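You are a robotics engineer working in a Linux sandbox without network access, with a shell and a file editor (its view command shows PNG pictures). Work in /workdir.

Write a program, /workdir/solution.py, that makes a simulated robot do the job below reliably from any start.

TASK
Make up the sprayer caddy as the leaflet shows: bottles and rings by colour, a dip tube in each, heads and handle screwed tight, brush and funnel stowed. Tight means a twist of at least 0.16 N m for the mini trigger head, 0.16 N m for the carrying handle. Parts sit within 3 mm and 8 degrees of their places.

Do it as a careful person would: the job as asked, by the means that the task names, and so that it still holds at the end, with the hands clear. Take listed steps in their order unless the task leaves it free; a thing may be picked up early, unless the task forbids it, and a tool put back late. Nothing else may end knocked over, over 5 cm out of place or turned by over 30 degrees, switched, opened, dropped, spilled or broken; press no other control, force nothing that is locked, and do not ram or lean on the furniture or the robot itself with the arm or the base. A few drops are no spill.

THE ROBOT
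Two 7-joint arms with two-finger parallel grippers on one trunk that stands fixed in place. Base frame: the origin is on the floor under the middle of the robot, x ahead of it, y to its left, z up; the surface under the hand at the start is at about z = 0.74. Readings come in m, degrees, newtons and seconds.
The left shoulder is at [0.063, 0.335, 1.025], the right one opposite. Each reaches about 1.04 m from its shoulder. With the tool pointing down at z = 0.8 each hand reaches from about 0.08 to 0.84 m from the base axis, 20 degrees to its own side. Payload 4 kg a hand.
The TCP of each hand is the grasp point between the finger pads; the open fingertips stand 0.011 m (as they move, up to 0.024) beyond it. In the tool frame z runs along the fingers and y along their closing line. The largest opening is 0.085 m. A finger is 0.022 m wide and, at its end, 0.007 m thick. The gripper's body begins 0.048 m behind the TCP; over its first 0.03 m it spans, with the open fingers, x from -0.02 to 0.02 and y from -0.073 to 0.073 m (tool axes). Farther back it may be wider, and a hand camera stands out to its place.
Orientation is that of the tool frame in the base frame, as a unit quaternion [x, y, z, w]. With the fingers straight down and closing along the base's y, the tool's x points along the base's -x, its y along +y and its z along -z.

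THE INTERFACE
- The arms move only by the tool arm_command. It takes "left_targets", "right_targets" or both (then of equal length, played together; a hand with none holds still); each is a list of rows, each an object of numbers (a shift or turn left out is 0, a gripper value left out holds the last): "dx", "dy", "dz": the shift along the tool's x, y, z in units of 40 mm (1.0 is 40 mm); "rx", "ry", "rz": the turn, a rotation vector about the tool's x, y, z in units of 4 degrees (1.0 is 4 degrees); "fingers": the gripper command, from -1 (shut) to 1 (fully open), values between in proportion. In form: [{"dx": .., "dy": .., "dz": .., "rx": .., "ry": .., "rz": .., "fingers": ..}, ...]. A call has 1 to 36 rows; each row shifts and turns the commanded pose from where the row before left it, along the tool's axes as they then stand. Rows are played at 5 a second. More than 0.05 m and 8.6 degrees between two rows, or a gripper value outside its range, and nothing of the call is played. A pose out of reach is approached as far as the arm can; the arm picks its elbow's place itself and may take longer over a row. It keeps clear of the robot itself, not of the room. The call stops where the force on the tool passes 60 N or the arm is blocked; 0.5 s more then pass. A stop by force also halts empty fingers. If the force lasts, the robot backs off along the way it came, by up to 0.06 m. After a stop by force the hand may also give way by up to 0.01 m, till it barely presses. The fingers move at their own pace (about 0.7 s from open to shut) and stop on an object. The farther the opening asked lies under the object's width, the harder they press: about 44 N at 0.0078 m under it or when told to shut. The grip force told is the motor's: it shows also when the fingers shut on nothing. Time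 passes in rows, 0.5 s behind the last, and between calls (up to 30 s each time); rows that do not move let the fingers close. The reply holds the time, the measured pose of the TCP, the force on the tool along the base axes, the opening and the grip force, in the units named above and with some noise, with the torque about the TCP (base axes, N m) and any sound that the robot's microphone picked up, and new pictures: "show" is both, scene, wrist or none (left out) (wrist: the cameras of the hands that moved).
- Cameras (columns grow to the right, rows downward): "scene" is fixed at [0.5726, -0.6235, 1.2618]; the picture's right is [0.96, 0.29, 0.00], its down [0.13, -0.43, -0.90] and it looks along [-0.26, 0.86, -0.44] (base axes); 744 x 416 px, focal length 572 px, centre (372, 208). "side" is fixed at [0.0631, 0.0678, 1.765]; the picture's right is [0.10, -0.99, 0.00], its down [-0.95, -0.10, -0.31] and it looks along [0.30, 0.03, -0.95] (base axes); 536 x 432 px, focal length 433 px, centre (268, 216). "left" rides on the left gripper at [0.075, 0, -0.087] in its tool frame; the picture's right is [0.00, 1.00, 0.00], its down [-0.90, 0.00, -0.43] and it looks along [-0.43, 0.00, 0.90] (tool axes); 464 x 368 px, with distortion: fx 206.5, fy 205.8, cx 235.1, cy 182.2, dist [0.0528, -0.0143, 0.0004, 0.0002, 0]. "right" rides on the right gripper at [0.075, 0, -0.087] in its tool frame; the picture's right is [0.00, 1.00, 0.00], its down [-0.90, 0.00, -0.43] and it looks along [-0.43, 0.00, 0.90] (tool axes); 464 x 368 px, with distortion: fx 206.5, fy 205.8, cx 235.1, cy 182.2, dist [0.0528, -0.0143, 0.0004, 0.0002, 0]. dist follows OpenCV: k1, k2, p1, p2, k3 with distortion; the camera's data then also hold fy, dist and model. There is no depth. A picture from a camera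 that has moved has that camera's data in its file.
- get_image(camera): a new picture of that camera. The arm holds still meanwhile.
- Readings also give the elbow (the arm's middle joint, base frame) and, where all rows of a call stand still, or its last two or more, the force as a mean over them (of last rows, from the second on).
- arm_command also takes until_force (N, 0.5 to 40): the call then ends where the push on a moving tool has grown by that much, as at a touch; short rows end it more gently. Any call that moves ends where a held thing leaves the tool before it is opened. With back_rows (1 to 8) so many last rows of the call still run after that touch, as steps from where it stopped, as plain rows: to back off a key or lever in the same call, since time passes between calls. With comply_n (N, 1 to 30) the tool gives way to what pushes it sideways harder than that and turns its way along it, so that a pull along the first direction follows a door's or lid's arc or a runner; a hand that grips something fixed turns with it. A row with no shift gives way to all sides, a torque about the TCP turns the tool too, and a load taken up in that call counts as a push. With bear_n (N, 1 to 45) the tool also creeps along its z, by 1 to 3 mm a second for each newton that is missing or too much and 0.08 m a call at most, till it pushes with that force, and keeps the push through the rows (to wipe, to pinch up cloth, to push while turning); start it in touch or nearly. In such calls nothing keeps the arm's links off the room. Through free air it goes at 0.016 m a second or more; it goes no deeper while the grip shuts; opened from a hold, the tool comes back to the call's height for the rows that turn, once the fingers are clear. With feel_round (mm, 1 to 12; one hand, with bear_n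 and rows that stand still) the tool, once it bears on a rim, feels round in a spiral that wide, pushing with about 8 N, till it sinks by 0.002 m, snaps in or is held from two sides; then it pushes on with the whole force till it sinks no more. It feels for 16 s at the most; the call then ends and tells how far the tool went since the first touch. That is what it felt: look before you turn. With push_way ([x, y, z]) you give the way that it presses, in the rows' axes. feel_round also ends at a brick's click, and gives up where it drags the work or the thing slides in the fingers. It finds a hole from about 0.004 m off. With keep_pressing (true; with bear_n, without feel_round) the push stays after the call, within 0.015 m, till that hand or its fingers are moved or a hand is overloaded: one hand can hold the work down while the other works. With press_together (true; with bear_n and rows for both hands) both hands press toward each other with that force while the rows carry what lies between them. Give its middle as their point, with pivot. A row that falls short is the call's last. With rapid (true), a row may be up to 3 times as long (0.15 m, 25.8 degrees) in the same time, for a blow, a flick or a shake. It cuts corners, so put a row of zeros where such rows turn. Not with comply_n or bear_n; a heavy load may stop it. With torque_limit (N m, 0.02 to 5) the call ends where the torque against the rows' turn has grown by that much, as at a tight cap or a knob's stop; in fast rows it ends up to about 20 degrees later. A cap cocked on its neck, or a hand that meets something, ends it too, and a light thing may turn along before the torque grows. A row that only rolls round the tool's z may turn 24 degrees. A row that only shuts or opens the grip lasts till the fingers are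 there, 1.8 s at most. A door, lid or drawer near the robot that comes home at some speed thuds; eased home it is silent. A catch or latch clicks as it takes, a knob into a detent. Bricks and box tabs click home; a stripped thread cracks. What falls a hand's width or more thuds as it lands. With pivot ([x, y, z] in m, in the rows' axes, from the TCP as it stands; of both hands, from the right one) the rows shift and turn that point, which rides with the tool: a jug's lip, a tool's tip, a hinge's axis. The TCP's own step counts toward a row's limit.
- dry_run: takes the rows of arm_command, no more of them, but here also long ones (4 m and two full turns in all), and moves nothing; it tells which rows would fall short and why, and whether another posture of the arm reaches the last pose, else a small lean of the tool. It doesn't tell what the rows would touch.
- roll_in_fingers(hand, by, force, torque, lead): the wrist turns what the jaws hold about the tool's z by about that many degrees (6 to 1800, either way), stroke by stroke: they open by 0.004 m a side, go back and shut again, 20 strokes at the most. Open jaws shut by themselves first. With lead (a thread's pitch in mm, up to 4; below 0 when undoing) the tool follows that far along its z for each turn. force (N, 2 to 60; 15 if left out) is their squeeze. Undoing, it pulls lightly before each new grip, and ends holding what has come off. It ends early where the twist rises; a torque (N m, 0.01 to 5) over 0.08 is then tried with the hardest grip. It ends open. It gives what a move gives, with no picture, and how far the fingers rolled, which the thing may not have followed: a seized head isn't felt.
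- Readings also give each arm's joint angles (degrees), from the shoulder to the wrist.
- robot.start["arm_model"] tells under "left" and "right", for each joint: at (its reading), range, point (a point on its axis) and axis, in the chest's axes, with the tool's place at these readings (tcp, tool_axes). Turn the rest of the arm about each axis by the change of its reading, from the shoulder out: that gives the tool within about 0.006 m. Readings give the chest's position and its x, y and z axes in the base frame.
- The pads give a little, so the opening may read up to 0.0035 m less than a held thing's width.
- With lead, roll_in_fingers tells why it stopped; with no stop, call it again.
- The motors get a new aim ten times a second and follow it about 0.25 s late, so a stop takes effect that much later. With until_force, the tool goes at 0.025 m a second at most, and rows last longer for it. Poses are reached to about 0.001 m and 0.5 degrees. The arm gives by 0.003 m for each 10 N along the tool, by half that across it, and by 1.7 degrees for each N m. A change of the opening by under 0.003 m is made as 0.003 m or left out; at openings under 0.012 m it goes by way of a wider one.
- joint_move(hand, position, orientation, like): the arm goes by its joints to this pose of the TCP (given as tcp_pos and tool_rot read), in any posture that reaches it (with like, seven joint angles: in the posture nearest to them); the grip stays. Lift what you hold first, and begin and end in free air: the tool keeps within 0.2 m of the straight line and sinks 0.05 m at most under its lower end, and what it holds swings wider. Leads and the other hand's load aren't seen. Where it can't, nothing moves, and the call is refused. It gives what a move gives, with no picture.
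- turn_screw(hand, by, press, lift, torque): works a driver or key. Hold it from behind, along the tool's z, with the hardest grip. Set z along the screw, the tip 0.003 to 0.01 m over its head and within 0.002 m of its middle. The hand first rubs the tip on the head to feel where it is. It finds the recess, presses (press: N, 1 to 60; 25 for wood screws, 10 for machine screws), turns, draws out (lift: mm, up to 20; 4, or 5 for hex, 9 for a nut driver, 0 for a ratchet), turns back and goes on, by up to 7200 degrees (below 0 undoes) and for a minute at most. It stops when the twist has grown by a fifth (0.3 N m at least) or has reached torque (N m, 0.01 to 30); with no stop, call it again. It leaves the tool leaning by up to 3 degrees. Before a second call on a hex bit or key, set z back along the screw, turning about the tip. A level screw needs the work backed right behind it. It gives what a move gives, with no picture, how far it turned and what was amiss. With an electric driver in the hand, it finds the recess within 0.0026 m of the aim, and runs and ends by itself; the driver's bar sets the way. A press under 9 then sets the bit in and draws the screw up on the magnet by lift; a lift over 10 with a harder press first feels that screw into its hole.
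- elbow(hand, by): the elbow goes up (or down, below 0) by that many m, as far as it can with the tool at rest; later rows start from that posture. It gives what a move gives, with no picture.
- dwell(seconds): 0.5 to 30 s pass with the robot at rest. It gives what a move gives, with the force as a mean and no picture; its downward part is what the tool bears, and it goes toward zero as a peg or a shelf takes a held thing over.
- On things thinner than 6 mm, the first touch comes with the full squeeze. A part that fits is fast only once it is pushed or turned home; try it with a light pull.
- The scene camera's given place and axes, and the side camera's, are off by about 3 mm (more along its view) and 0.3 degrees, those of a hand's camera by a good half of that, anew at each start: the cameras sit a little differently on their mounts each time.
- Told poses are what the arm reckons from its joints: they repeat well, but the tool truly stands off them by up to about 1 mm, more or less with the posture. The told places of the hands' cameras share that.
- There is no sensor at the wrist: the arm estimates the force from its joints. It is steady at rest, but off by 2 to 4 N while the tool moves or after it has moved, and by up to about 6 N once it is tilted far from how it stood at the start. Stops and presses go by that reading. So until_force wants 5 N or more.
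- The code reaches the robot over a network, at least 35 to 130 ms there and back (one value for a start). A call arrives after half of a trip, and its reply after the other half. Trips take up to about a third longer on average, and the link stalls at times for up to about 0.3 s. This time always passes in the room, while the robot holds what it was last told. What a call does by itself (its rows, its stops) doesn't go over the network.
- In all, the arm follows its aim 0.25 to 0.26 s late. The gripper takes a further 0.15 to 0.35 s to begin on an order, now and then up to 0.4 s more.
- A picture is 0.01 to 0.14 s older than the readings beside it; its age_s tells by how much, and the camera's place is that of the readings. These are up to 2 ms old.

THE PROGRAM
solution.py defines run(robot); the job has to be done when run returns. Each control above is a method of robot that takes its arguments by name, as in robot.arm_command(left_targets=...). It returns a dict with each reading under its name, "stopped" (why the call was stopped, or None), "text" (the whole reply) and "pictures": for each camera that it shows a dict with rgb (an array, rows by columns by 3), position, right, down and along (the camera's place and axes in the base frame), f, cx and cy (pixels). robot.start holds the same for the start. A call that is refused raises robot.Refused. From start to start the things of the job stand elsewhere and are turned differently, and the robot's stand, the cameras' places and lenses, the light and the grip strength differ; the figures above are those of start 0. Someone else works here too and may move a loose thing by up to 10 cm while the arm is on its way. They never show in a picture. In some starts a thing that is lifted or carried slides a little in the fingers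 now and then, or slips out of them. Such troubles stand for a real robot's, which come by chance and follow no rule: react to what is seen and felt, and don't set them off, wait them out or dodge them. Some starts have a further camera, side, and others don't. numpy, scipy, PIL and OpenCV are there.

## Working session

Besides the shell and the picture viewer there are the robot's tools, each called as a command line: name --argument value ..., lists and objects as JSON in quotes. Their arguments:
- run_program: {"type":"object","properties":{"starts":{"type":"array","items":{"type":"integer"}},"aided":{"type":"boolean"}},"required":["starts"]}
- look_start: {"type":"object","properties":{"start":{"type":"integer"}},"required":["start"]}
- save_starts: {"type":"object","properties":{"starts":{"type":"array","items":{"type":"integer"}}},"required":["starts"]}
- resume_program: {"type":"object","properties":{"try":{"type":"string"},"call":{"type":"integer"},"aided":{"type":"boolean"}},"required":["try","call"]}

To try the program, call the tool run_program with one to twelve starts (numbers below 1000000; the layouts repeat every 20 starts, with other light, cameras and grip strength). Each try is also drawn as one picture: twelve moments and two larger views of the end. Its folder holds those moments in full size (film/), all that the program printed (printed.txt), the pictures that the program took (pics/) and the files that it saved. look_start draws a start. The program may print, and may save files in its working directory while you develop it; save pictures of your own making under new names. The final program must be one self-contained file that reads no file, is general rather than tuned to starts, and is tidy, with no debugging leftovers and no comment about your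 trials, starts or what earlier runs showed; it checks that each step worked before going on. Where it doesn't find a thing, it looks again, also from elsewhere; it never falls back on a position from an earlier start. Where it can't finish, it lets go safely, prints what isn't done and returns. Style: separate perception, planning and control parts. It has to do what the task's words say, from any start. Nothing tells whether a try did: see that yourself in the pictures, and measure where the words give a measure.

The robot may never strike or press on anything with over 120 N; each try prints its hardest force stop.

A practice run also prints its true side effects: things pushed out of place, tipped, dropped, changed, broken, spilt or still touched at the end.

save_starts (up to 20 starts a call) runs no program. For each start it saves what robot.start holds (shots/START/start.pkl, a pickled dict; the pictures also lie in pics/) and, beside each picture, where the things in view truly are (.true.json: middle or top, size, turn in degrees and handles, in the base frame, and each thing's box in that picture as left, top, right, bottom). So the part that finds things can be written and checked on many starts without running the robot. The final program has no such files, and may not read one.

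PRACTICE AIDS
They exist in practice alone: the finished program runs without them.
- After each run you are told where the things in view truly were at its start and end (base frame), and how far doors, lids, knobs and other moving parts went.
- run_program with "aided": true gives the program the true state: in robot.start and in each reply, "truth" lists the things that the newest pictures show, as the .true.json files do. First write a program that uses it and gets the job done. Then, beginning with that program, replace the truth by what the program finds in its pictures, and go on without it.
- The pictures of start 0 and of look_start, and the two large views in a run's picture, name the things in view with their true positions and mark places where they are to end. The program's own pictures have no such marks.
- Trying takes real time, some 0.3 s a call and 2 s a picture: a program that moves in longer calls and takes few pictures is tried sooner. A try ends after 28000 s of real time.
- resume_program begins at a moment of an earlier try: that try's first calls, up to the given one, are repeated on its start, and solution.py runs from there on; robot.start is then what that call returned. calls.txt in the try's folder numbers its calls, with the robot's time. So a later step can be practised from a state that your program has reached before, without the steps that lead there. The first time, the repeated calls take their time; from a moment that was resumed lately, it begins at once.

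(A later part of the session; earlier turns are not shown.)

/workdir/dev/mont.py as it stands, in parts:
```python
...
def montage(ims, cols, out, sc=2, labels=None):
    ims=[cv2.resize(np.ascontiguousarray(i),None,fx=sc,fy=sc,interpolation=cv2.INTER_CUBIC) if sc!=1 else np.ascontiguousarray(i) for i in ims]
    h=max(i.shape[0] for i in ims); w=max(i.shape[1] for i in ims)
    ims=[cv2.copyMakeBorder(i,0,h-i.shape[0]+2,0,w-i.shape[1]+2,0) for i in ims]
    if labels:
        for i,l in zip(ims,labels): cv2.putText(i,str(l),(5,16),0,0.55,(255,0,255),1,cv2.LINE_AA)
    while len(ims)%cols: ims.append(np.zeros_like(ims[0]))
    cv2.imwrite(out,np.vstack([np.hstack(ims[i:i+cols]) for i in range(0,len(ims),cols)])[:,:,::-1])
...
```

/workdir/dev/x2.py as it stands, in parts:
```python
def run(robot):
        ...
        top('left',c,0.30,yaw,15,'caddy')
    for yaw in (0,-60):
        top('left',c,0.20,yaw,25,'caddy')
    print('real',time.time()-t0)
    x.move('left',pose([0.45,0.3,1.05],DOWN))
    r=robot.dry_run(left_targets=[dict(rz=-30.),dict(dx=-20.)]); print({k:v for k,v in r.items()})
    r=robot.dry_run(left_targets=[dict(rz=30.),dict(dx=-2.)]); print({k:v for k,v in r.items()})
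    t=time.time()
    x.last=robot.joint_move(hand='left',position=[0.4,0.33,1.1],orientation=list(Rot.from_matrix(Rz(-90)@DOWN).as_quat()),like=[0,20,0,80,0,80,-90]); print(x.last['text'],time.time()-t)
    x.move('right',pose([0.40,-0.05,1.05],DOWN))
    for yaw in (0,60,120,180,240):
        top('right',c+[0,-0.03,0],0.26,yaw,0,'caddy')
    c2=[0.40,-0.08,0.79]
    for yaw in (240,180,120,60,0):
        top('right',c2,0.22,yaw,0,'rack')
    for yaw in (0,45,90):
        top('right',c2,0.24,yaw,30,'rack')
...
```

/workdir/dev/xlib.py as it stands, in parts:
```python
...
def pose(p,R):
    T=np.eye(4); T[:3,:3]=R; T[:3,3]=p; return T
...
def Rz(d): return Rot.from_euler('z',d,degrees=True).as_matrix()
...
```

View /workdir/v/m.png

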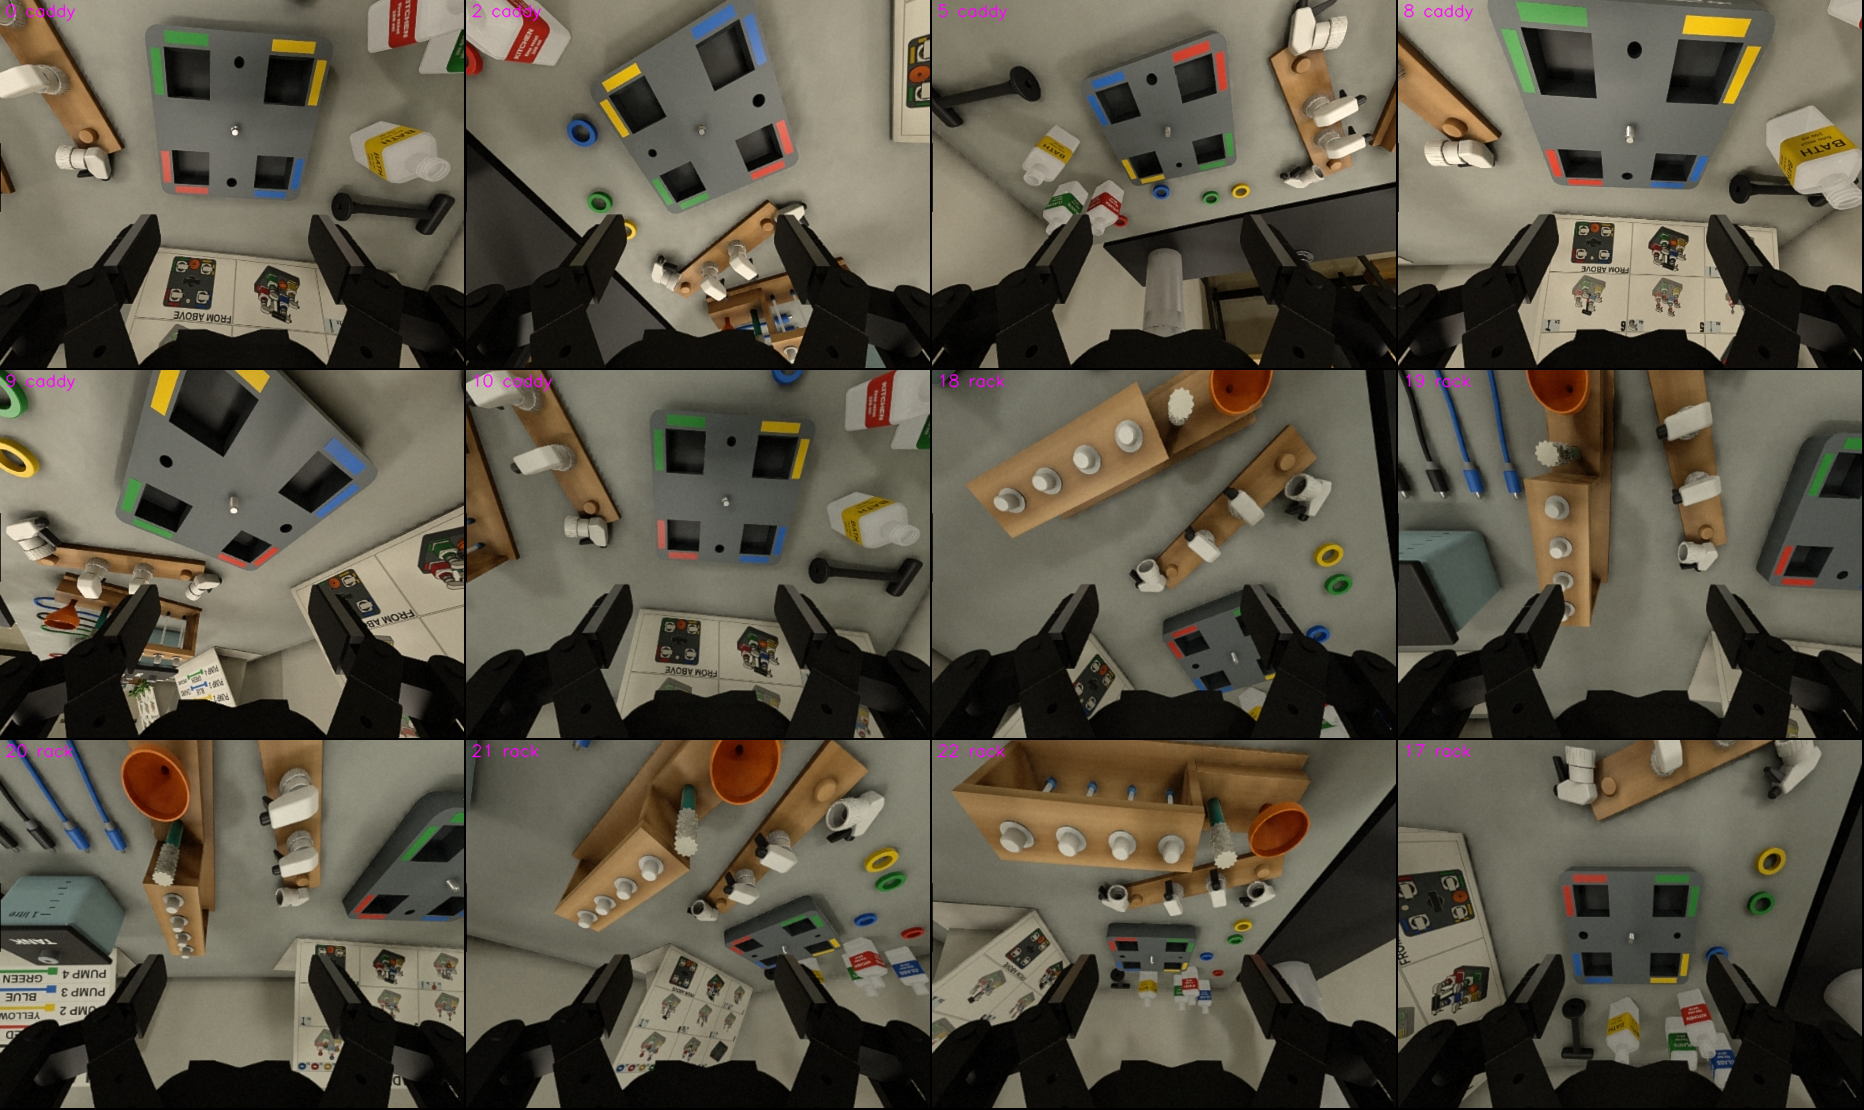

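```bash
cd /workdir; cat > dev/tri.py <<'EOF'
"""bundle adjustment of the hand cameras from feature matches (development only)"""
import pickle, sys, cv2, numpy as np
from scipy.spatial.transform import Rotation as Rot
from scipy.optimize import least_squares
def camT(p):
    R=np.array([p['right'],p['down'],p['along']]).T; u,_,vt=np.linalg.svd(R); return u@vt, np.array(p['position'])
def proj(p,X,off=np.zeros(6)):
    R,c=camT(p); c=c+R@off[:3]; R=R@Rot.from_rotvec(off[3:]).as_matrix()
    Y=(X-c)@R; x=Y[...,0]/Y[...,2]; y=Y[...,1]/Y[...,2]
    if 'dist' in p:
        k1,k2,p1,p2,_=p['dist']; r2=x*x+y*y; s=1+k1*r2+k2*r2*r2
        x,y=x*s+2*p1*x*y+p2*(r2+2*x*x), y*s+p1*(r2+2*y*y)+2*p2*x*y
    return np.stack([x*p['f']+p['cx'],y*p.get('fy',p['f'])+p['cy']],-1)
def rect(p,T,xr,yr,res,off=np.zeros(6)):
    xs=np.arange(xr[0],xr[1],res); ys=np.arange(yr[1],yr[0],-res)
    X,Y=np.meshgrid(xs,ys); P=np.stack([X,Y,0*X],-1)@T[:3,:3].T+T[:3,3]
    uv=proj(p,P,off).astype(np.float32)
    return cv2.remap(p['rgb'],uv[...,0],uv[...,1],cv2.INTER_CUBIC)
def grid(im,xr,yr,res,step=0.01):
    im=np.ascontiguousarray(im); ov=im.copy()
    for x in np.arange(np.ceil(xr[0]/step)*step,xr[1],step):
        u=int(round((x-xr[0])/res)); cv2.line(ov,(u,0),(u,im.shape[0]),(0,255,255),1); cv2.putText(im,str(int(round(x*1000))),(u+1,10),0,0.35,(255,255,0),1)
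    for y in np.arange(np.ceil(yr[0]/step)*step,yr[1],step):
        v=int(round((yr[1]-y)/res)); cv2.line(ov,(0,v),(im.shape[1],v),(0,255,255),1); cv2.putText(im,str(int(round(y*1000))),(0,v-2),0,0.35,(255,255,0),1)
    return cv2.addWeighted(im,0.8,ov,0.2,0)
EOF
cat > /tmp/t1.py <<'EOF'
import sys; sys.path.insert(0,'dev')
from tri import *; from xlib import *; from mont import montage
L=pickle.load(open('runs/004_start0/log.pkl','rb'))
for p in L[:3]+L[10:11]:
    h=p['cam']; s=p['state']; T=pose(s[h+'_tcp_pos'],Rot.from_quat(s[h+'_tool_rot']).as_matrix())
    R,c=camT(p); print((np.linalg.inv(T)@pose(c,R)).round(4)[:3].tolist())
ims=[]
for z in (0.772,):
  T=pose([0.434,0.188,z],Rz(-93))
  for i in (0,2):
    ims.append(grid(rect(L[i],T,(-.1,.1),(-.1,.1),0.00022),(-.1,.1),(-.1,.1),0.00022))
montage(ims,2,'v/m.png',1)
EOF
python3 /tmp/t1.py
```

```text
[[-0.0013, -0.9029, -0.4299, 0.0757], [1.0, 0.0009, -0.0048, 0.0003], [0.0048, -0.4299, 0.9029, -0.0874]]
[[0.0025, -0.9027, -0.4302, 0.0755], [1.0, 0.003, -0.0004, -0.0007], [0.0017, -0.4302, 0.9027, -0.0873]]
[[-0.0014, -0.9023, -0.4311, 0.0749], [1.0, -0.0014, -0.0002, -0.0008], [-0.0004, -0.4311, 0.9023, -0.0878]]
[[0.0016, -0.9033, -0.4291, 0.0749], [1.0, 0.0014, 0.0007, 0.0003], [-0.0, -0.4291, 0.9033, -0.0879]]
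```

View /workdir/v/m.png

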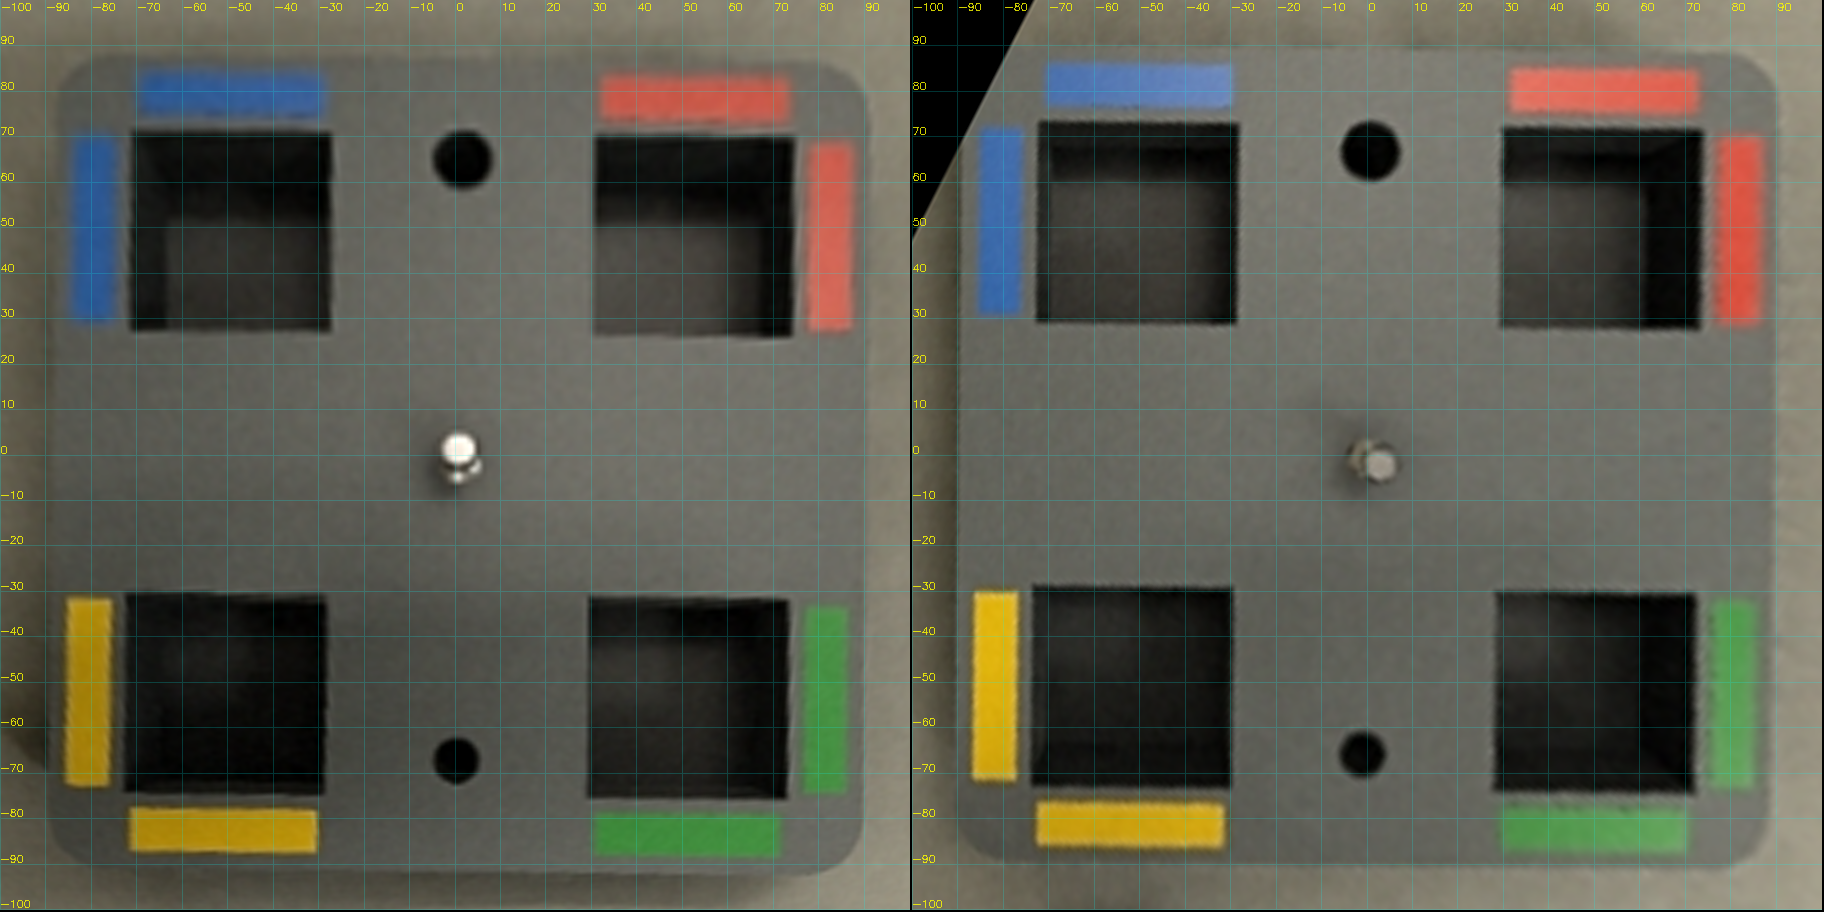

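```bash
cd /workdir; mkdir -p src; cat > src/a_geometry.py <<'EOF'
"""Makes up the sprayer caddy: bottles, rings, dip tubes, trigger heads, handle, brush and funnel.

The file has these parts: geometry, part models, perception, planning, control and the job itself.
Lengths are in metres and angles in degrees, unless a name or a comment says otherwise.
"""
import itertools
from functools import lru_cache

import cv2
import numpy as np
from scipy.spatial import ConvexHull, cKDTree
from scipy.spatial.transform import Rotation

# ======================================================================================
# Geometry
# ======================================================================================

MM = 0.001
X, Y, Z = np.eye(3)
DOWN = np.diag([-1.0, 1.0, -1.0])      # fingers straight down, closing along the base's y


def unit(v):
    v = np.asarray(v, float)
    return v / np.maximum(np.linalg.norm(v, axis=-1, keepdims=True), 1e-12)


def turn(axis, degrees):
    return Rotation.from_rotvec(unit(axis) * np.radians(degrees)).as_matrix()


def pose(position=(0, 0, 0), rotation=np.eye(3)):
    T = np.eye(4)
    T[:3, :3], T[:3, 3] = rotation, position
    return T


def invert(T):
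    return pose(-T[:3, :3].T @ T[:3, 3], T[:3, :3].T)


def carry(T, points):
    return np.asarray(points) @ T[:3, :3].T + T[:3, 3]


def shifted(T, shift):
    return pose(T[:3, 3] + shift, T[:3, :3])


def turned(T, axis, degrees, centre):
    R = turn(axis, degrees)
    return pose(centre + R @ (T[:3, 3] - centre), R @ T[:3, :3])


def rotation_vector(R):
    return Rotation.from_matrix(R).as_rotvec()


def angle_between(a, b):
    return np.degrees(np.arccos(np.clip(np.sum(unit(a) * unit(b), axis=-1), -1, 1)))


def turn_between(A, B):
    return np.degrees(np.linalg.norm(rotation_vector(A[:3, :3].T @ B[:3, :3])))


def gap(A, B):
    return np.linalg.norm(A[:3, 3] - B[:3, 3])


def heading(v):
    return np.degrees(np.arctan2(v[1], v[0]))


def wrap(degrees, period=360):
    return (degrees + period / 2) % period - period / 2


def swing(a, b):
    """The shortest rotation that takes direction a to direction b."""
    axis = np.cross(a, b)
    if np.linalg.norm(axis) < 1e-9:
        axis = np.cross(a, X if abs(unit(a)[0]) < 0.9 else Y)
    return turn(axis, angle_between(a, b))


def orthonormal(R):
    u, _, vt = np.linalg.svd(R)
    return u @ vt


def blend(A, B, share):
    spin = Rotation.from_rotvec(share * rotation_vector(A[:3, :3].T @ B[:3, :3])).as_matrix()
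    return pose(A[:3, 3] + share * (B[:3, 3] - A[:3, 3]), A[:3, :3] @ spin)


EOF
cat > src/d_arm.py <<'EOF'
# ======================================================================================
# Planning: the arms
# ======================================================================================

class Arm:
    """Kinematics of one arm. Joint angles are in degrees; all methods take batches."""

    # Working range of the joints: elbow up and wrist unflipped, so that postures connect smoothly.
    LOW = np.array([-150.0, -40.0, -100.0, 14.0, -155.0, 14.0, -166.0])
    HIGH = np.array([150.0, 95.0, 100.0, 138.0, 155.0, 110.0, 166.0])

    def __init__(self, model, start):
        chest = pose(start["chest position"], np.array(start["chest axes"]).T)
        self.zero = np.array(model["at"])
        self.points = carry(chest, model["point"])
        self.axes = unit(np.array(model["axis"]) @ chest[:3, :3].T)
        self.tool = chest @ pose(model["tcp"], orthonormal(np.array(model["tool_axes"]).T))
        self.skews = np.array([np.cross(np.eye(3), axis) for axis in self.axes])
        self.shoulder = self.points[1]
        self.upper_arm = np.linalg.norm(self.points[3] - self.points[1])
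        self.forearm = np.linalg.norm(self.points[5] - self.points[3])
        self.wrist_to_tcp = np.linalg.norm(self.tool[:3, 3] - self.points[5])

    def forward(self, q):
        """Tool poses, joint points and joint axes."""
        angles = np.radians(np.atleast_2d(q) - self.zero)
        n = len(angles)
        R, t = np.tile(np.eye(3), (n, 1, 1)), np.zeros((n, 3))
        points, axes = np.empty((n, 7, 3)), np.empty((n, 7, 3))
        sin, cos = np.sin(angles)[..., None, None], np.cos(angles)[..., None, None]
        for j, skew in enumerate(self.skews):
            points[:, j], axes[:, j] = R @ self.points[j] + t, R @ self.axes[j]
            R = R @ (np.eye(3) + sin[:, j] * skew + (1 - cos[:, j]) * (skew @ skew))
            t = points[:, j] - R @ self.points[j]
        T = np.tile(np.eye(4), (n, 1, 1))
        T[:, :3, :3], T[:, :3, 3] = R @ self.tool[:3, :3], R @ self.tool[:3, 3] + t
        return T, points, axes

    def _linearise(self, q, goals):
        T, points, axes = self.forward(q)
        spin = Rotation.from_matrix(goals[:, :3, :3] @ T[:, :3, :3].transpose(0, 2, 1)).as_rotvec()
        error = np.hstack([goals[:, :3, 3] - T[:, :3, 3], 0.3 * spin])
        J = np.concatenate([np.cross(axes, T[:, None, :3, 3] - points), 0.3 * axes], axis=2)
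        inverse = J @ np.linalg.inv(J.transpose(0, 2, 1) @ J + 1e-4 * np.eye(6))
        return error, J, inverse

    def _first_guess(self, goals):
        wrist = goals[:, :3, 3] - self.wrist_to_tcp * goals[:, :3, 2] - self.shoulder
        a, b = self.upper_arm, self.forearm
        span = np.clip(np.linalg.norm(wrist, axis=1), 0.2, 0.995 * (a + b))
        q = np.zeros((len(goals), 7))
        q[:, 0] = np.sign(self.axes[0, 2]) * np.degrees(np.arctan2(wrist[:, 1], wrist[:, 0]))
        q[:, 1] = angle_between(wrist, Z) - np.degrees(np.arccos((a * a + span ** 2 - b * b) / (2 * a * span)))
        q[:, 3] = 180 - np.degrees(np.arccos((a * a + b * b - span ** 2) / (2 * a * b)))
        q[:, 5] = 60
        for joint, column in ((4, 2), (5, 2), (6, 0)):
            T, _, axes = self.forward(q)
            axis, have, want = axes[:, joint], T[:, :3, column], goals[:, :3, column]
            along = np.sum(have * axis, 1) * np.sum(want * axis, 1)
            q[:, joint] += np.degrees(np.arctan2(np.sum(np.cross(have, want) * axis, 1),
                                                 np.sum(have * want, 1) - along))
        return q

    def solve(self, goals):
        """A relaxed posture for each goal and its margin to the working range (negative: out of reach)."""
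        goals = np.asarray(goals).reshape(-1, 4, 4)
        q = self._first_guess(goals)
        for step in range(16):
            error, J, inverse = self._linearise(q, goals)
            relax = np.zeros_like(q)
            if step < 13:
                relax[:, 2] = -0.15 * q[:, 2]
                relax += 1.2 * (np.maximum(self.LOW + 20 - q, 0) - np.maximum(q - self.HIGH + 20, 0))
                relax[:, 6] = 0
                relax = np.radians(np.clip(relax, -20, 20))
            wanted = error - np.einsum("nji,nj->ni", J, relax)
            q = q + np.clip(np.degrees(relax + np.einsum("nji,ni->nj", inverse, wanted)), -25, 25)
        q = wrap(q)
        missed = np.linalg.norm(self._linearise(q, goals)[0], axis=1) > 1 * MM
        return q, np.where(missed, -99.0, self.margin(q))

    def follow(self, q, path):
        """The postures that least joint motion gives along a path of tool poses; None if it falls short."""
        postures, q = [], np.array([q], float)
        for goal in path:
            for _ in range(3):
                error, _, inverse = self._linearise(q, goal[None])
                q = q + np.degrees(inverse[0] @ error[0])
            if np.linalg.norm(error) > 4 * MM:
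                return None
            postures.append(q[0])
        return np.array(postures)

    def margin(self, q):
        return np.minimum(q - self.LOW, self.HIGH - q).min(axis=-1)


EOF
cat > /tmp/t2.py <<'EOF'
import pickle,time
exec(open('src/a_geometry.py').read()+open('src/d_arm.py').read())
np.set_printoptions(precision=1,suppress=True,linewidth=150)
st=pickle.load(open('shots/0/start.pkl','rb'))
A={h:Arm(st['arm_model'][h],st) for h in('left','right')}
L=pickle.load(open('runs/004_start0/log.pkl','rb'))
prev=None
for p in L[:12]:
    h=p['cam']; s=p['state']; q=np.array(s[h+'_joint angles'])
    T=pose(s[h+'_tcp_pos'],Rotation.from_quat(s[h+'_tool_rot']).as_matrix())
    F=A[h].forward(q)[0][0]
    qs,m=A[h].solve(T)
    fo=None
    if prev is not None and prev[0]==h:
        fo=A[h].follow(prev[1],[blend(prev[2],T,k/12) for k in range(1,13)])
        fo=None if fo is None else fo[-1]
    print(h,(F[:3,3]-T[:3,3])*1000,q,qs[0],m,fo); prev=(h,q,T)
rng=np.random.default_rng(0)
G=np.array([pose([rng.uniform(.3,.7),rng.uniform(-.1,.5),rng.uniform(.76,1.0)],turn(Z,rng.uniform(0,360))@turn(Y,rng.uniform(0,90))@DOWN@turn(Z,rng.uniform(0,360))) for _ in range(1000)])
t=time.time(); q,m=A['left'].solve(G); print(time.time()-t,(m>0).mean(),(m==-99).mean())
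print(A['left'].upper_arm,A['left'].forearm,A['left'].wrist_to_tcp)
EOF
python3 /tmp/t2.py
```

```text
left [-0.   0.1  0.3] [  60.8   34.    63.1  102.6  -33.1   64.6 -166.7] [ 19.8  23.5   0.  101.1   0.5  55.6 159.9] [6.1] None
left [0.1 0.2 0.3] [  55.    27.5   46.5  103.   -23.2   59.5 -119.5] [  22.7   22.9    0.   101.8   -0.3   55.3 -142.2] [23.8] [  55.3   27.6   46.9  103.   -23.4   59.6 -119.2]
left [-0.1  0.3  0.1] [ 47.8  21.3  31.1 107.7 -13.6  54.5 -70.8] [ 24.5  20.    0.1 106.8  -0.3  53.1 -84.7] [31.2] [ 48.4  21.4  31.8 107.7 -14.   54.6 -70.5]
left [ 0.1 -0.2 -0.1] [ 35.5  17.7  17.1 110.7  -6.4  52.6 -15.2] [ 22.2  17.6   0.1 110.2   0.1  52.4 -22. ] [27.8] [ 36.2  17.7  18.1 110.7  -6.7  52.7 -14.8]
left [ 0.3  0.6 -0.2] [ 22.9  17.8   6.2 110.1  -2.2  52.   44.5] [ 18.1  17.8   0.1 109.9   0.1  52.   42.2] [28.1] [ 22.1  17.8   5.2 110.1  -1.9  52.   44.2]
left [-0.2 -0.6 -0.2] [30.3 32.2 16.3 77.9 -7.2 86.1  6.4] [20.7 32.   0.  77.4  0.1 85.8 -0.6] [24.2] [29.6 32.2 15.2 77.8 -6.6 86.1  5.8]
left [0.5 0.2 0.2] [ 32.1  18.3  38.1 103.4 -28.1  68.7 -63.4] [  3.1  16.4   0.1 102.4 -17.1  64.1 -75.5] [35.6] [ 32.1  18.3  38.1 103.4 -28.1  68.8 -63.4]
left [-0.1  0.3 -0.4] [  94.2    1.7   76.9  121.8   -3.6   42.7 -175.4] [ 20.6   2.   -0.1 120.1   0.1  42.7 179.1] [-13.1] [  64.4    1.2   45.2  121.3   -1.7   42.7 -178.4]
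left [0.5 0.4 0.1] [  79.5   20.4   60.2  134.9  -31.7   13.3 -174.8] [ 17.3  14.9 -17.6 133.   59.3  21.6  92.7] [5.] [  79.4   20.3   59.9  135.   -31.2   13.1 -175.3]
left [ 0.2  0.  -0.1] [ -4.3  17.5  -8.7 127.9 -43.   27.1 -86.3] [  6.   16.9   3.8 128.3 -48.8  29.9 -80.4] [9.7] [ -1.5  17.2  -5.3 128.1 -44.7  27.8 -84.6]
right [-0.4  0.  -0.5] [ 35.2  55.9 -47.5  48.5  37.7  87.  111.7] [ 50.8  48.9  -0.   49.8  -0.   80.9 129.5] [29.1] None
right [-0.5  0.5 -0.8] [ 36.3  59.8 -57.   45.1  46.5  91.3 167.6] [  52.8   50.6   -0.    46.4    0.1   83.  -172.5] [-6.5] [ 36.4  59.6 -56.6  45.   46.1  91.3 167.7]
0.06707930564880371 0.641 0.146
0.42081166808918213 0.314362799962082 0.3095008077533887
```

```bash
cd /workdir; cat > dev/xlib.py <<'EOF'
import pickle, time, os
np.set_printoptions(precision=4,suppress=True,linewidth=160)
CAM=pose([0.075,0,-0.087],orthonormal(np.array([[0,1,0],[-0.903,0,-0.4297],[-0.4297,0,0.903]]).T))
def tip(w): return 0.011+np.sqrt(0.0575**2-(0.037-(0.0854-w)/2)**2)-0.044
def down(yaw): return turn(Z,yaw)@DOWN
OTHER={'left':'right','right':'left'}
class Ex:
    def __init__(s,robot):
        s.r=robot; s.last=robot.start; s.log=[]
        st=robot.start
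        if 'arm_model' not in st: st=pickle.load(open('/workdir/shots/0/start.pkl','rb'))
        s.arm={h:Arm(st['arm_model'][h],st) for h in OTHER}
        if 'left_tcp_pos' not in s.last: s.last=robot.dwell(seconds=0.5)
    def T(s,h): return pose(s.last[h+'_tcp_pos'],Rotation.from_quat(s.last[h+'_tool_rot']).as_matrix())
    def q(s,h): return np.array(s.last[h+'_joint angles'])
    def rows(s,A,B,step=0.04,deg=8.):
        rv=rotation_vector(A[:3,:3].T@B[:3,:3]); d=B[:3,3]-A[:3,3]
        n=int(max(1,np.ceil(np.linalg.norm(d)/step),np.ceil(np.degrees(np.linalg.norm(rv))/deg)))
        out=[];R=A[:3,:3]
        for i in range(n):
            t=R.T@d/n/0.04; w=np.degrees(rv)/n/4
            out.append(dict(dx=float(t[0]),dy=float(t[1]),dz=float(t[2]),rx=float(w[0]),ry=float(w[1]),rz=float(w[2])))
            R=R@Rotation.from_rotvec(rv/n).as_matrix()
        return out
    def cmd(s,h,rows,**k):
        for i in range(0,len(rows),36):
            s.last=s.r.arm_command(**{h+'_targets':rows[i:i+36]},**k)
            if s.last['stopped']: print('STOP',s.last['stopped']); break
        s.extra()
        return s.last
    def extra(s):
        for l in s.last['text'].split('\n'):
            if not any(l.startswith(p) for p in('left_','right_','chest','time_s')) and 'joints allow' not in l: print('   |',l[:400])
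    def rep(s,h,B=None):
        T=s.T(h); B=T if B is None else B
        print(h,'t',s.last['time_s'],T[:3,3],'err',((T[:3,3]-B[:3,3])*1000).round(1),turn_between(T,B).round(2),'F',s.last[h+'_force'],'M',s.last[h+'_torque'],'w',s.last[h+'_opening'],s.last[h+'_grasp_force'])
    def move(s,h,B,step=0.04,deg=8.,still=2,**k):
        s.cmd(h,s.rows(s.T(h),B,step,deg)+[{'dx':0.}]*still,**k); s.rep(h,B)
        return s.last
    def go(s,h,B):
        q,m=s.arm[h].solve(B)
        if m[0]<-8: print('unreachable',h,q,m); return False
        A=s.T(h); f=s.arm[h].follow(s.q(h),[blend(A,B,k/12) for k in range(1,13)])
        if f is not None and s.arm[h].margin(f[3:]).min()>0 and abs(f[-1]-q[0]).max()<40: s.move(h,B); return True
        try:
            s.last=s.r.joint_move(hand=h,position=B[:3,3].tolist(),orientation=Rotation.from_matrix(B[:3,:3]).as_quat().tolist(),like=q[0].tolist())
        except s.r.Refused as e:
            print('refused',e); return False
        print('jm',q[0].round(),s.q(h)); s.rep(h,B); return True
    def grip(s,h,w):
        s.cmd(h,[dict(fingers=float(np.clip(w/0.085*2-1,-1,1)))])
        print('grip',h,w,s.last[h+'_opening'],s.last[h+'_grasp_force'],s.last['time_s'])
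        return s.last[h+'_opening']
    def pic(s,c,tag=''):
        r=s.r.get_image(camera=c)
        p=dict(r['pictures'][c]); p['tag']=tag; p['cam']=c; p['truth']=r.get('truth'); p['state']={k:v for k,v in s.last.items() if k not in('pictures','truth')}
        s.log.append(p); print('pic',len(s.log)-1,c,tag)
        return r
    def save(s,n='log.pkl'): pickle.dump(s.log,open(n,'wb'))
EOF
cat > dev/x3.py <<'EOF'
def run(robot):
    x=Ex(robot)
    try: main(x,robot)
    finally: x.save()
def main(x,robot):
    A=pose([0.45,0.3,1.1],DOWN); x.move('left',A,still=0); x.cmd('left',[{'dx':0.}]); x.rep('left',A); x.last=robot.dwell(seconds=1); x.rep('left',A)
    A=pose([0.45,0.4,1.1],down(-30)); x.move('left',A,still=1); x.last=robot.dwell(seconds=1); x.rep('left',A)
    def station(h):
        sg=1 if h=='left' else -1
        zt=unit([0.25,-sg,0]); xt=Z; R=np.array([xt,np.cross(zt,xt),zt]).T
        T=pose([0.42,sg*0.12,1.10],R); x.go(h,T); return T@CAM
    def show(h,C,d,below,tag,rolls=(0,90,180),bottom=True,own=True):
        o=OTHER[h]
        if own: x.pic(h,tag+' own')
        for roll in rolls:
            zt=C[:3,1]; yt=C[:3,0]; R=np.array([np.cross(yt,zt),yt,zt]).T@turn(Z,roll)
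            p=carry(C,[0,-0.2*d,d])-below*zt
            if x.go(h,pose(p,R)): x.pic(o,f'{tag} {roll}')
        if bottom:
            R=turn(C[:3,0],60*np.sign(np.cross(C[:3,1],-C[:3,2])@C[:3,0]))@R
            if x.go(h,pose(carry(C,[0,-0.3*d,d])-below*R[:,2],R)): x.pic(o,f'{tag} under')
    def pick(h,p,ztip,yaw,w,wopen):
        T=pose([p[0],p[1],ztip+tip(w)],down(yaw)); H=T.copy(); H[2,3]=1.0
        x.go(h,H); x.grip(h,wopen); x.move(h,shifted(T,0.04*Z)); x.pic(h,'before'); x.move(h,T,step=0.015,until_force=15)
        x.grip(h,w-0.008); x.pic(h,'gripped'); x.move(h,H); return T,H
    def back(h,T,H,wopen):
        x.go(h,shifted(H,[0,0,0.05])); x.move(h,shifted(T,0.1*Z)); x.move(h,shifted(T,0.02*Z),step=0.02); x.move(h,shifted(T,0.0005*Z),step=0.015,until_force=8); x.grip(h,wopen); x.move(h,H)
    x.go('right',pose([0.40,-0.2,1.05],down(180)))
    C=station('left')
    for w in (0.085,0.04,0.012):
        x.grip('right',w); show('right',C,0.22,-0.05,f'grip{w}',rolls=(0,90,180) if w>0.08 else (180,),bottom=False)
    T,H=pick('right',[0.393,-0.016],0.780,198,0.019,0.04); show('right',C,0.11,0.025,'head',rolls=(-60,0,90,180)); back('right',T,H,0.04)
    T,H=pick('right',[0.433,-0.146],0.839,175,0.011,0.03); show('right',C,0.14,0.06,'tube',rolls=(0,90)); back('right',T,H,0.03)
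    T,H=pick('right',[0.357,-0.140],0.830,175,0.014,0.03); show('right',C,0.14,0.06,'brush',rolls=(0,90),bottom=False); back('right',T,H,0.03)
    T,H=pick('right',[0.307,-0.136],0.802,175,0.043,0.06); show('right',C,0.12,0.04,'funnel',rolls=(0,90)); back('right',T,H,0.06)
    x.go('right',pose([0.40,-0.25,1.1],down(180)))
    x.go('left',pose([0.42,0.3,1.05],down(180)))
    C=station('right')
    T,H=pick('left',[0.251,0.103],0.7415,180,0.033,0.05); show('left',C,0.11,0.02,'ring',rolls=(0,90)); back('left',T,H,0.05)
    T,H=pick('left',[0.456,0.360],0.80,207,0.042,0.06); show('left',C,0.14,0.03,'bottle',rolls=(0,45,90)); back('left',T,H,0.06)
EOF
cat src/a_geometry.py src/d_arm.py dev/xlib.py dev/x3.py > solution.py
```

```text
(no output)
```

run_program --starts '[0]' --aided true

```text
start 0: the program ran to its end; ended at 286 s after 153 calls; force stops 0; side effects: none; picture: runs/005_start0/film.png
truly, at the start (base frame, m): sprayer caddy middle [0.434, 0.188, 0.765], turned -93.0 degrees; blue square bottle middle [0.281, 0.458, 0.79], turned 3.0 degrees; blue neck ring middle [0.299, 0.25, 0.744], turned 65.0 degrees; dip tube middle [0.505, -0.152, 0.799], turned 85.0 degrees; red square bottle middle [0.335, 0.344, 0.79], turned -74.0 degrees; red neck ring middle [0.246, 0.369, 0.744], turned 121.0 degrees; dip tube middle [0.469, -0.149, 0.799], turned 85.0 degrees; yellow square bottle middle [0.456, 0.36, 0.79], turned -153.0 degrees; yellow neck ring middle [0.251, 0.103, 0.744], turned 88.0 degrees; dip tube middle [0.433, -0.146, 0.799], turned 85.0 degrees; green square bottle middle [0.358, 0.409, 0.79], turned 90.0 degrees; green neck ring middle [0.249, 0.161, 0.744], turned 91.0 degrees; dip tube middle [0.397, -0.143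, 0.799], turned 85.0 degrees; neck brush middle [0.357, -0.14, 0.798], turned 85.0 degrees; mini funnel middle [0.307, -0.136, 0.78], turned 85.0 degrees; mini trigger head middle [0.484, 0.002, 0.758], turned 165.0 degrees
truly, at the end (base frame, m): sprayer caddy middle [0.434, 0.188, 0.765], turned -93.0 degrees; blue square bottle middle [0.281, 0.458, 0.79], turned 3.0 degrees; blue neck ring middle [0.299, 0.25, 0.744], turned 65.0 degrees; dip tube middle [0.503, -0.152, 0.799], turned 85.0 degrees; red square bottle middle [0.335, 0.344, 0.79], turned -74.0 degrees; red neck ring middle [0.246, 0.369, 0.744], turned 121.0 degrees; dip tube middle [0.467, -0.149, 0.799], turned 85.0 degrees; yellow square bottle middle [0.458, 0.363, 0.79], turned -153.0 degrees; yellow neck ring middle [0.251, 0.105, 0.744], turned 88.0 degrees; dip tube middle [0.392, 0.387, 0.747], turned 141.0 degrees; green square bottle middle [0.358, 0.409, 0.79], turned 90.0 degrees; green neck ring middle [0.249, 0.161, 0.744], turned 91.0 degrees; dip tube middle [0.396, -0.143, 0.799], turned 85.0 degrees; neck brush middle [0.355, -0.139, 0.798], turned 85.0 degrees; mini funnel middle [0.306, -0.135, 0.78], turned 104.0 degrees; mini trigger head middle [0.485, 0.003, 0.758], turned 165.0 degrees
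  1.1597] err [-1.1 -0.4  0.6] 0.25 F [-2.9, 2.6, 0.0] M [-0.02, -0.22, 0.67] w 0.0328 38.5
pic 35 right ring under
left t 241.5 [0.2521 0.1036 1.0486] err [ 1.1  0.6 -1.4] 0.32 F [-0.5, -0.4, 0.3] M [0.11, -0.23, 0.06] w 0.0328 38.6
left t 243.5 [0.2509 0.1034 0.8654] err [-0.1  0.4  0.4] 0.26 F [0.3, 1.3, 0.8] M [-0.13, -0.1, 0.1] w 0.0328 38.3
left t 245.5 [0.2514 0.1026 0.7846] err [ 0.4 -0.4 -0.4] 0.47 F [0.0, 0.6, 0.8] M [-0.11, -0.15, 0.16] w 0.0328 38.4
left t 247.3 [0.2513 0.1032 0.7656] err [0.3 0.2 0.1] 0.47 F [0.2, -0.1, 2.2] M [-0.02, -0.02, 0.22] w 0.0328 38.8
grip left 0.05 0.0495 0.1 248.5
left t 250.7 [0.2526 0.1025 1.0003] err [ 1.6 -0.5  0.3] 0.49 F [0.1, -0.2, -0.4] M [-0.13, -0.13, -0.15] w 0.0495 0.0
left t 253.5 [0.4542 0.3608 0.9997] err [-1.8  0.8 -0.3] 0.26 F [-0.3, 0.5, -0.4] M [-0.12, -0.2, 0.1] w 0.0495 0.0
grip left 0.06 0.0595 0.0 254.7
left t 256.5 [0.4563 0.3605 0.863 ] err [0.3 0.5 0.6] 0.21 F [0.5, 0.4, 0.2] M [-0.11, 0.09, 0.02] w 0.0595 0.0
pic 36 left before
left t 259.2 [0.4564 0.3601 0.8224] err [ 0.4  0.1 -0. ] 0.21 F [0.1, 1.4, 0.8] M [-0.23, -0.03, 0.22] w 0.0595 0.0
grip left 0.034 0.042 38.3 261.1
pic 37 left gripped
left t 263.2 [0.4548 0.3597 0.9996] err [-1.2 -0.3 -0.4] 0.17 F [-1.7, 0.4, 0.6] M [-0.07, -0.4, 0.14] w 0.042 38.9
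pic 38 left bottle own
left t 266.8 [ 0.4369 -0.058   1.1657] err [ 1.3 -0.4 -1.5] 0.29 F [-1.8, 1.4, -0.4] M [-0.3, -0.2, 0.12] w 0.042 38.7
pic 39 right bottle 0
left t 269.1 [ 0.4362 -0.0574  1.167 ] err [ 0.6  0.2 -0.2] 0.18 F [-0.5, -0.4, 0.1] M [0.01, -0.2, 0.13] w 0.042 38.5
pic 40 right bottle 45
left t 271.4 [ 0.4351 -0.0581  1.1674] err [-0.5 -0.5  0.2] 0.27 F [-1.4, 1.7, -0.2] M [-0.34, -0.28, 0.05] w 0.042 38.5
pic 41 right bottle 90
left t 274.1 [ 0.4413 -0.0346  1.1552] err [0.1 0.6 0.1] 0.27 F [-3.6, 3.1, -1.0] M [-0.22, -0.19, 0.66] w 0.042 38.4
pic 42 right bottle under
left t 277.6 [0.4567 0.3593 1.0514] err [ 0.7 -0.7  1.4] 0.24 F [-1.1, 0.6, -0.2] M [-0.15, -0.37, -0.04] w 0.042 38.8
left t 279.4 [0.4551 0.3603 0.9221] err [-0.9  0.3 -0.3] 0.22 F [0.3, -0.1, 0.4] M [0.05, -0.11, -0.08] w 0.042 38.6
left t 281.2 [0.4569 0.3605 0.8424] err [ 0.9  0.5 -0. ] 0.07 F [0.7, -0.7, 0.0] M [0.04, -0.1, 0.13] w 0.042 39.0
left t 283.0 [0.4562 0.3597 0.8231] err [ 0.2 -0.3  0.2] 0.43 F [0.2, 0.0, 0.1] M [-0.03, 0.0, 0.12] w 0.042 38.2
grip left 0.06 0.06 0.1 284.4
left t 286.4 [0.4555 0.3599 1.    ] err [-0.5 -0.1  0. ] 0.22 F [0.0, -0.3, 0.6] M [-0.05, -0.1, -0.02] w 0.06 0.1
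```

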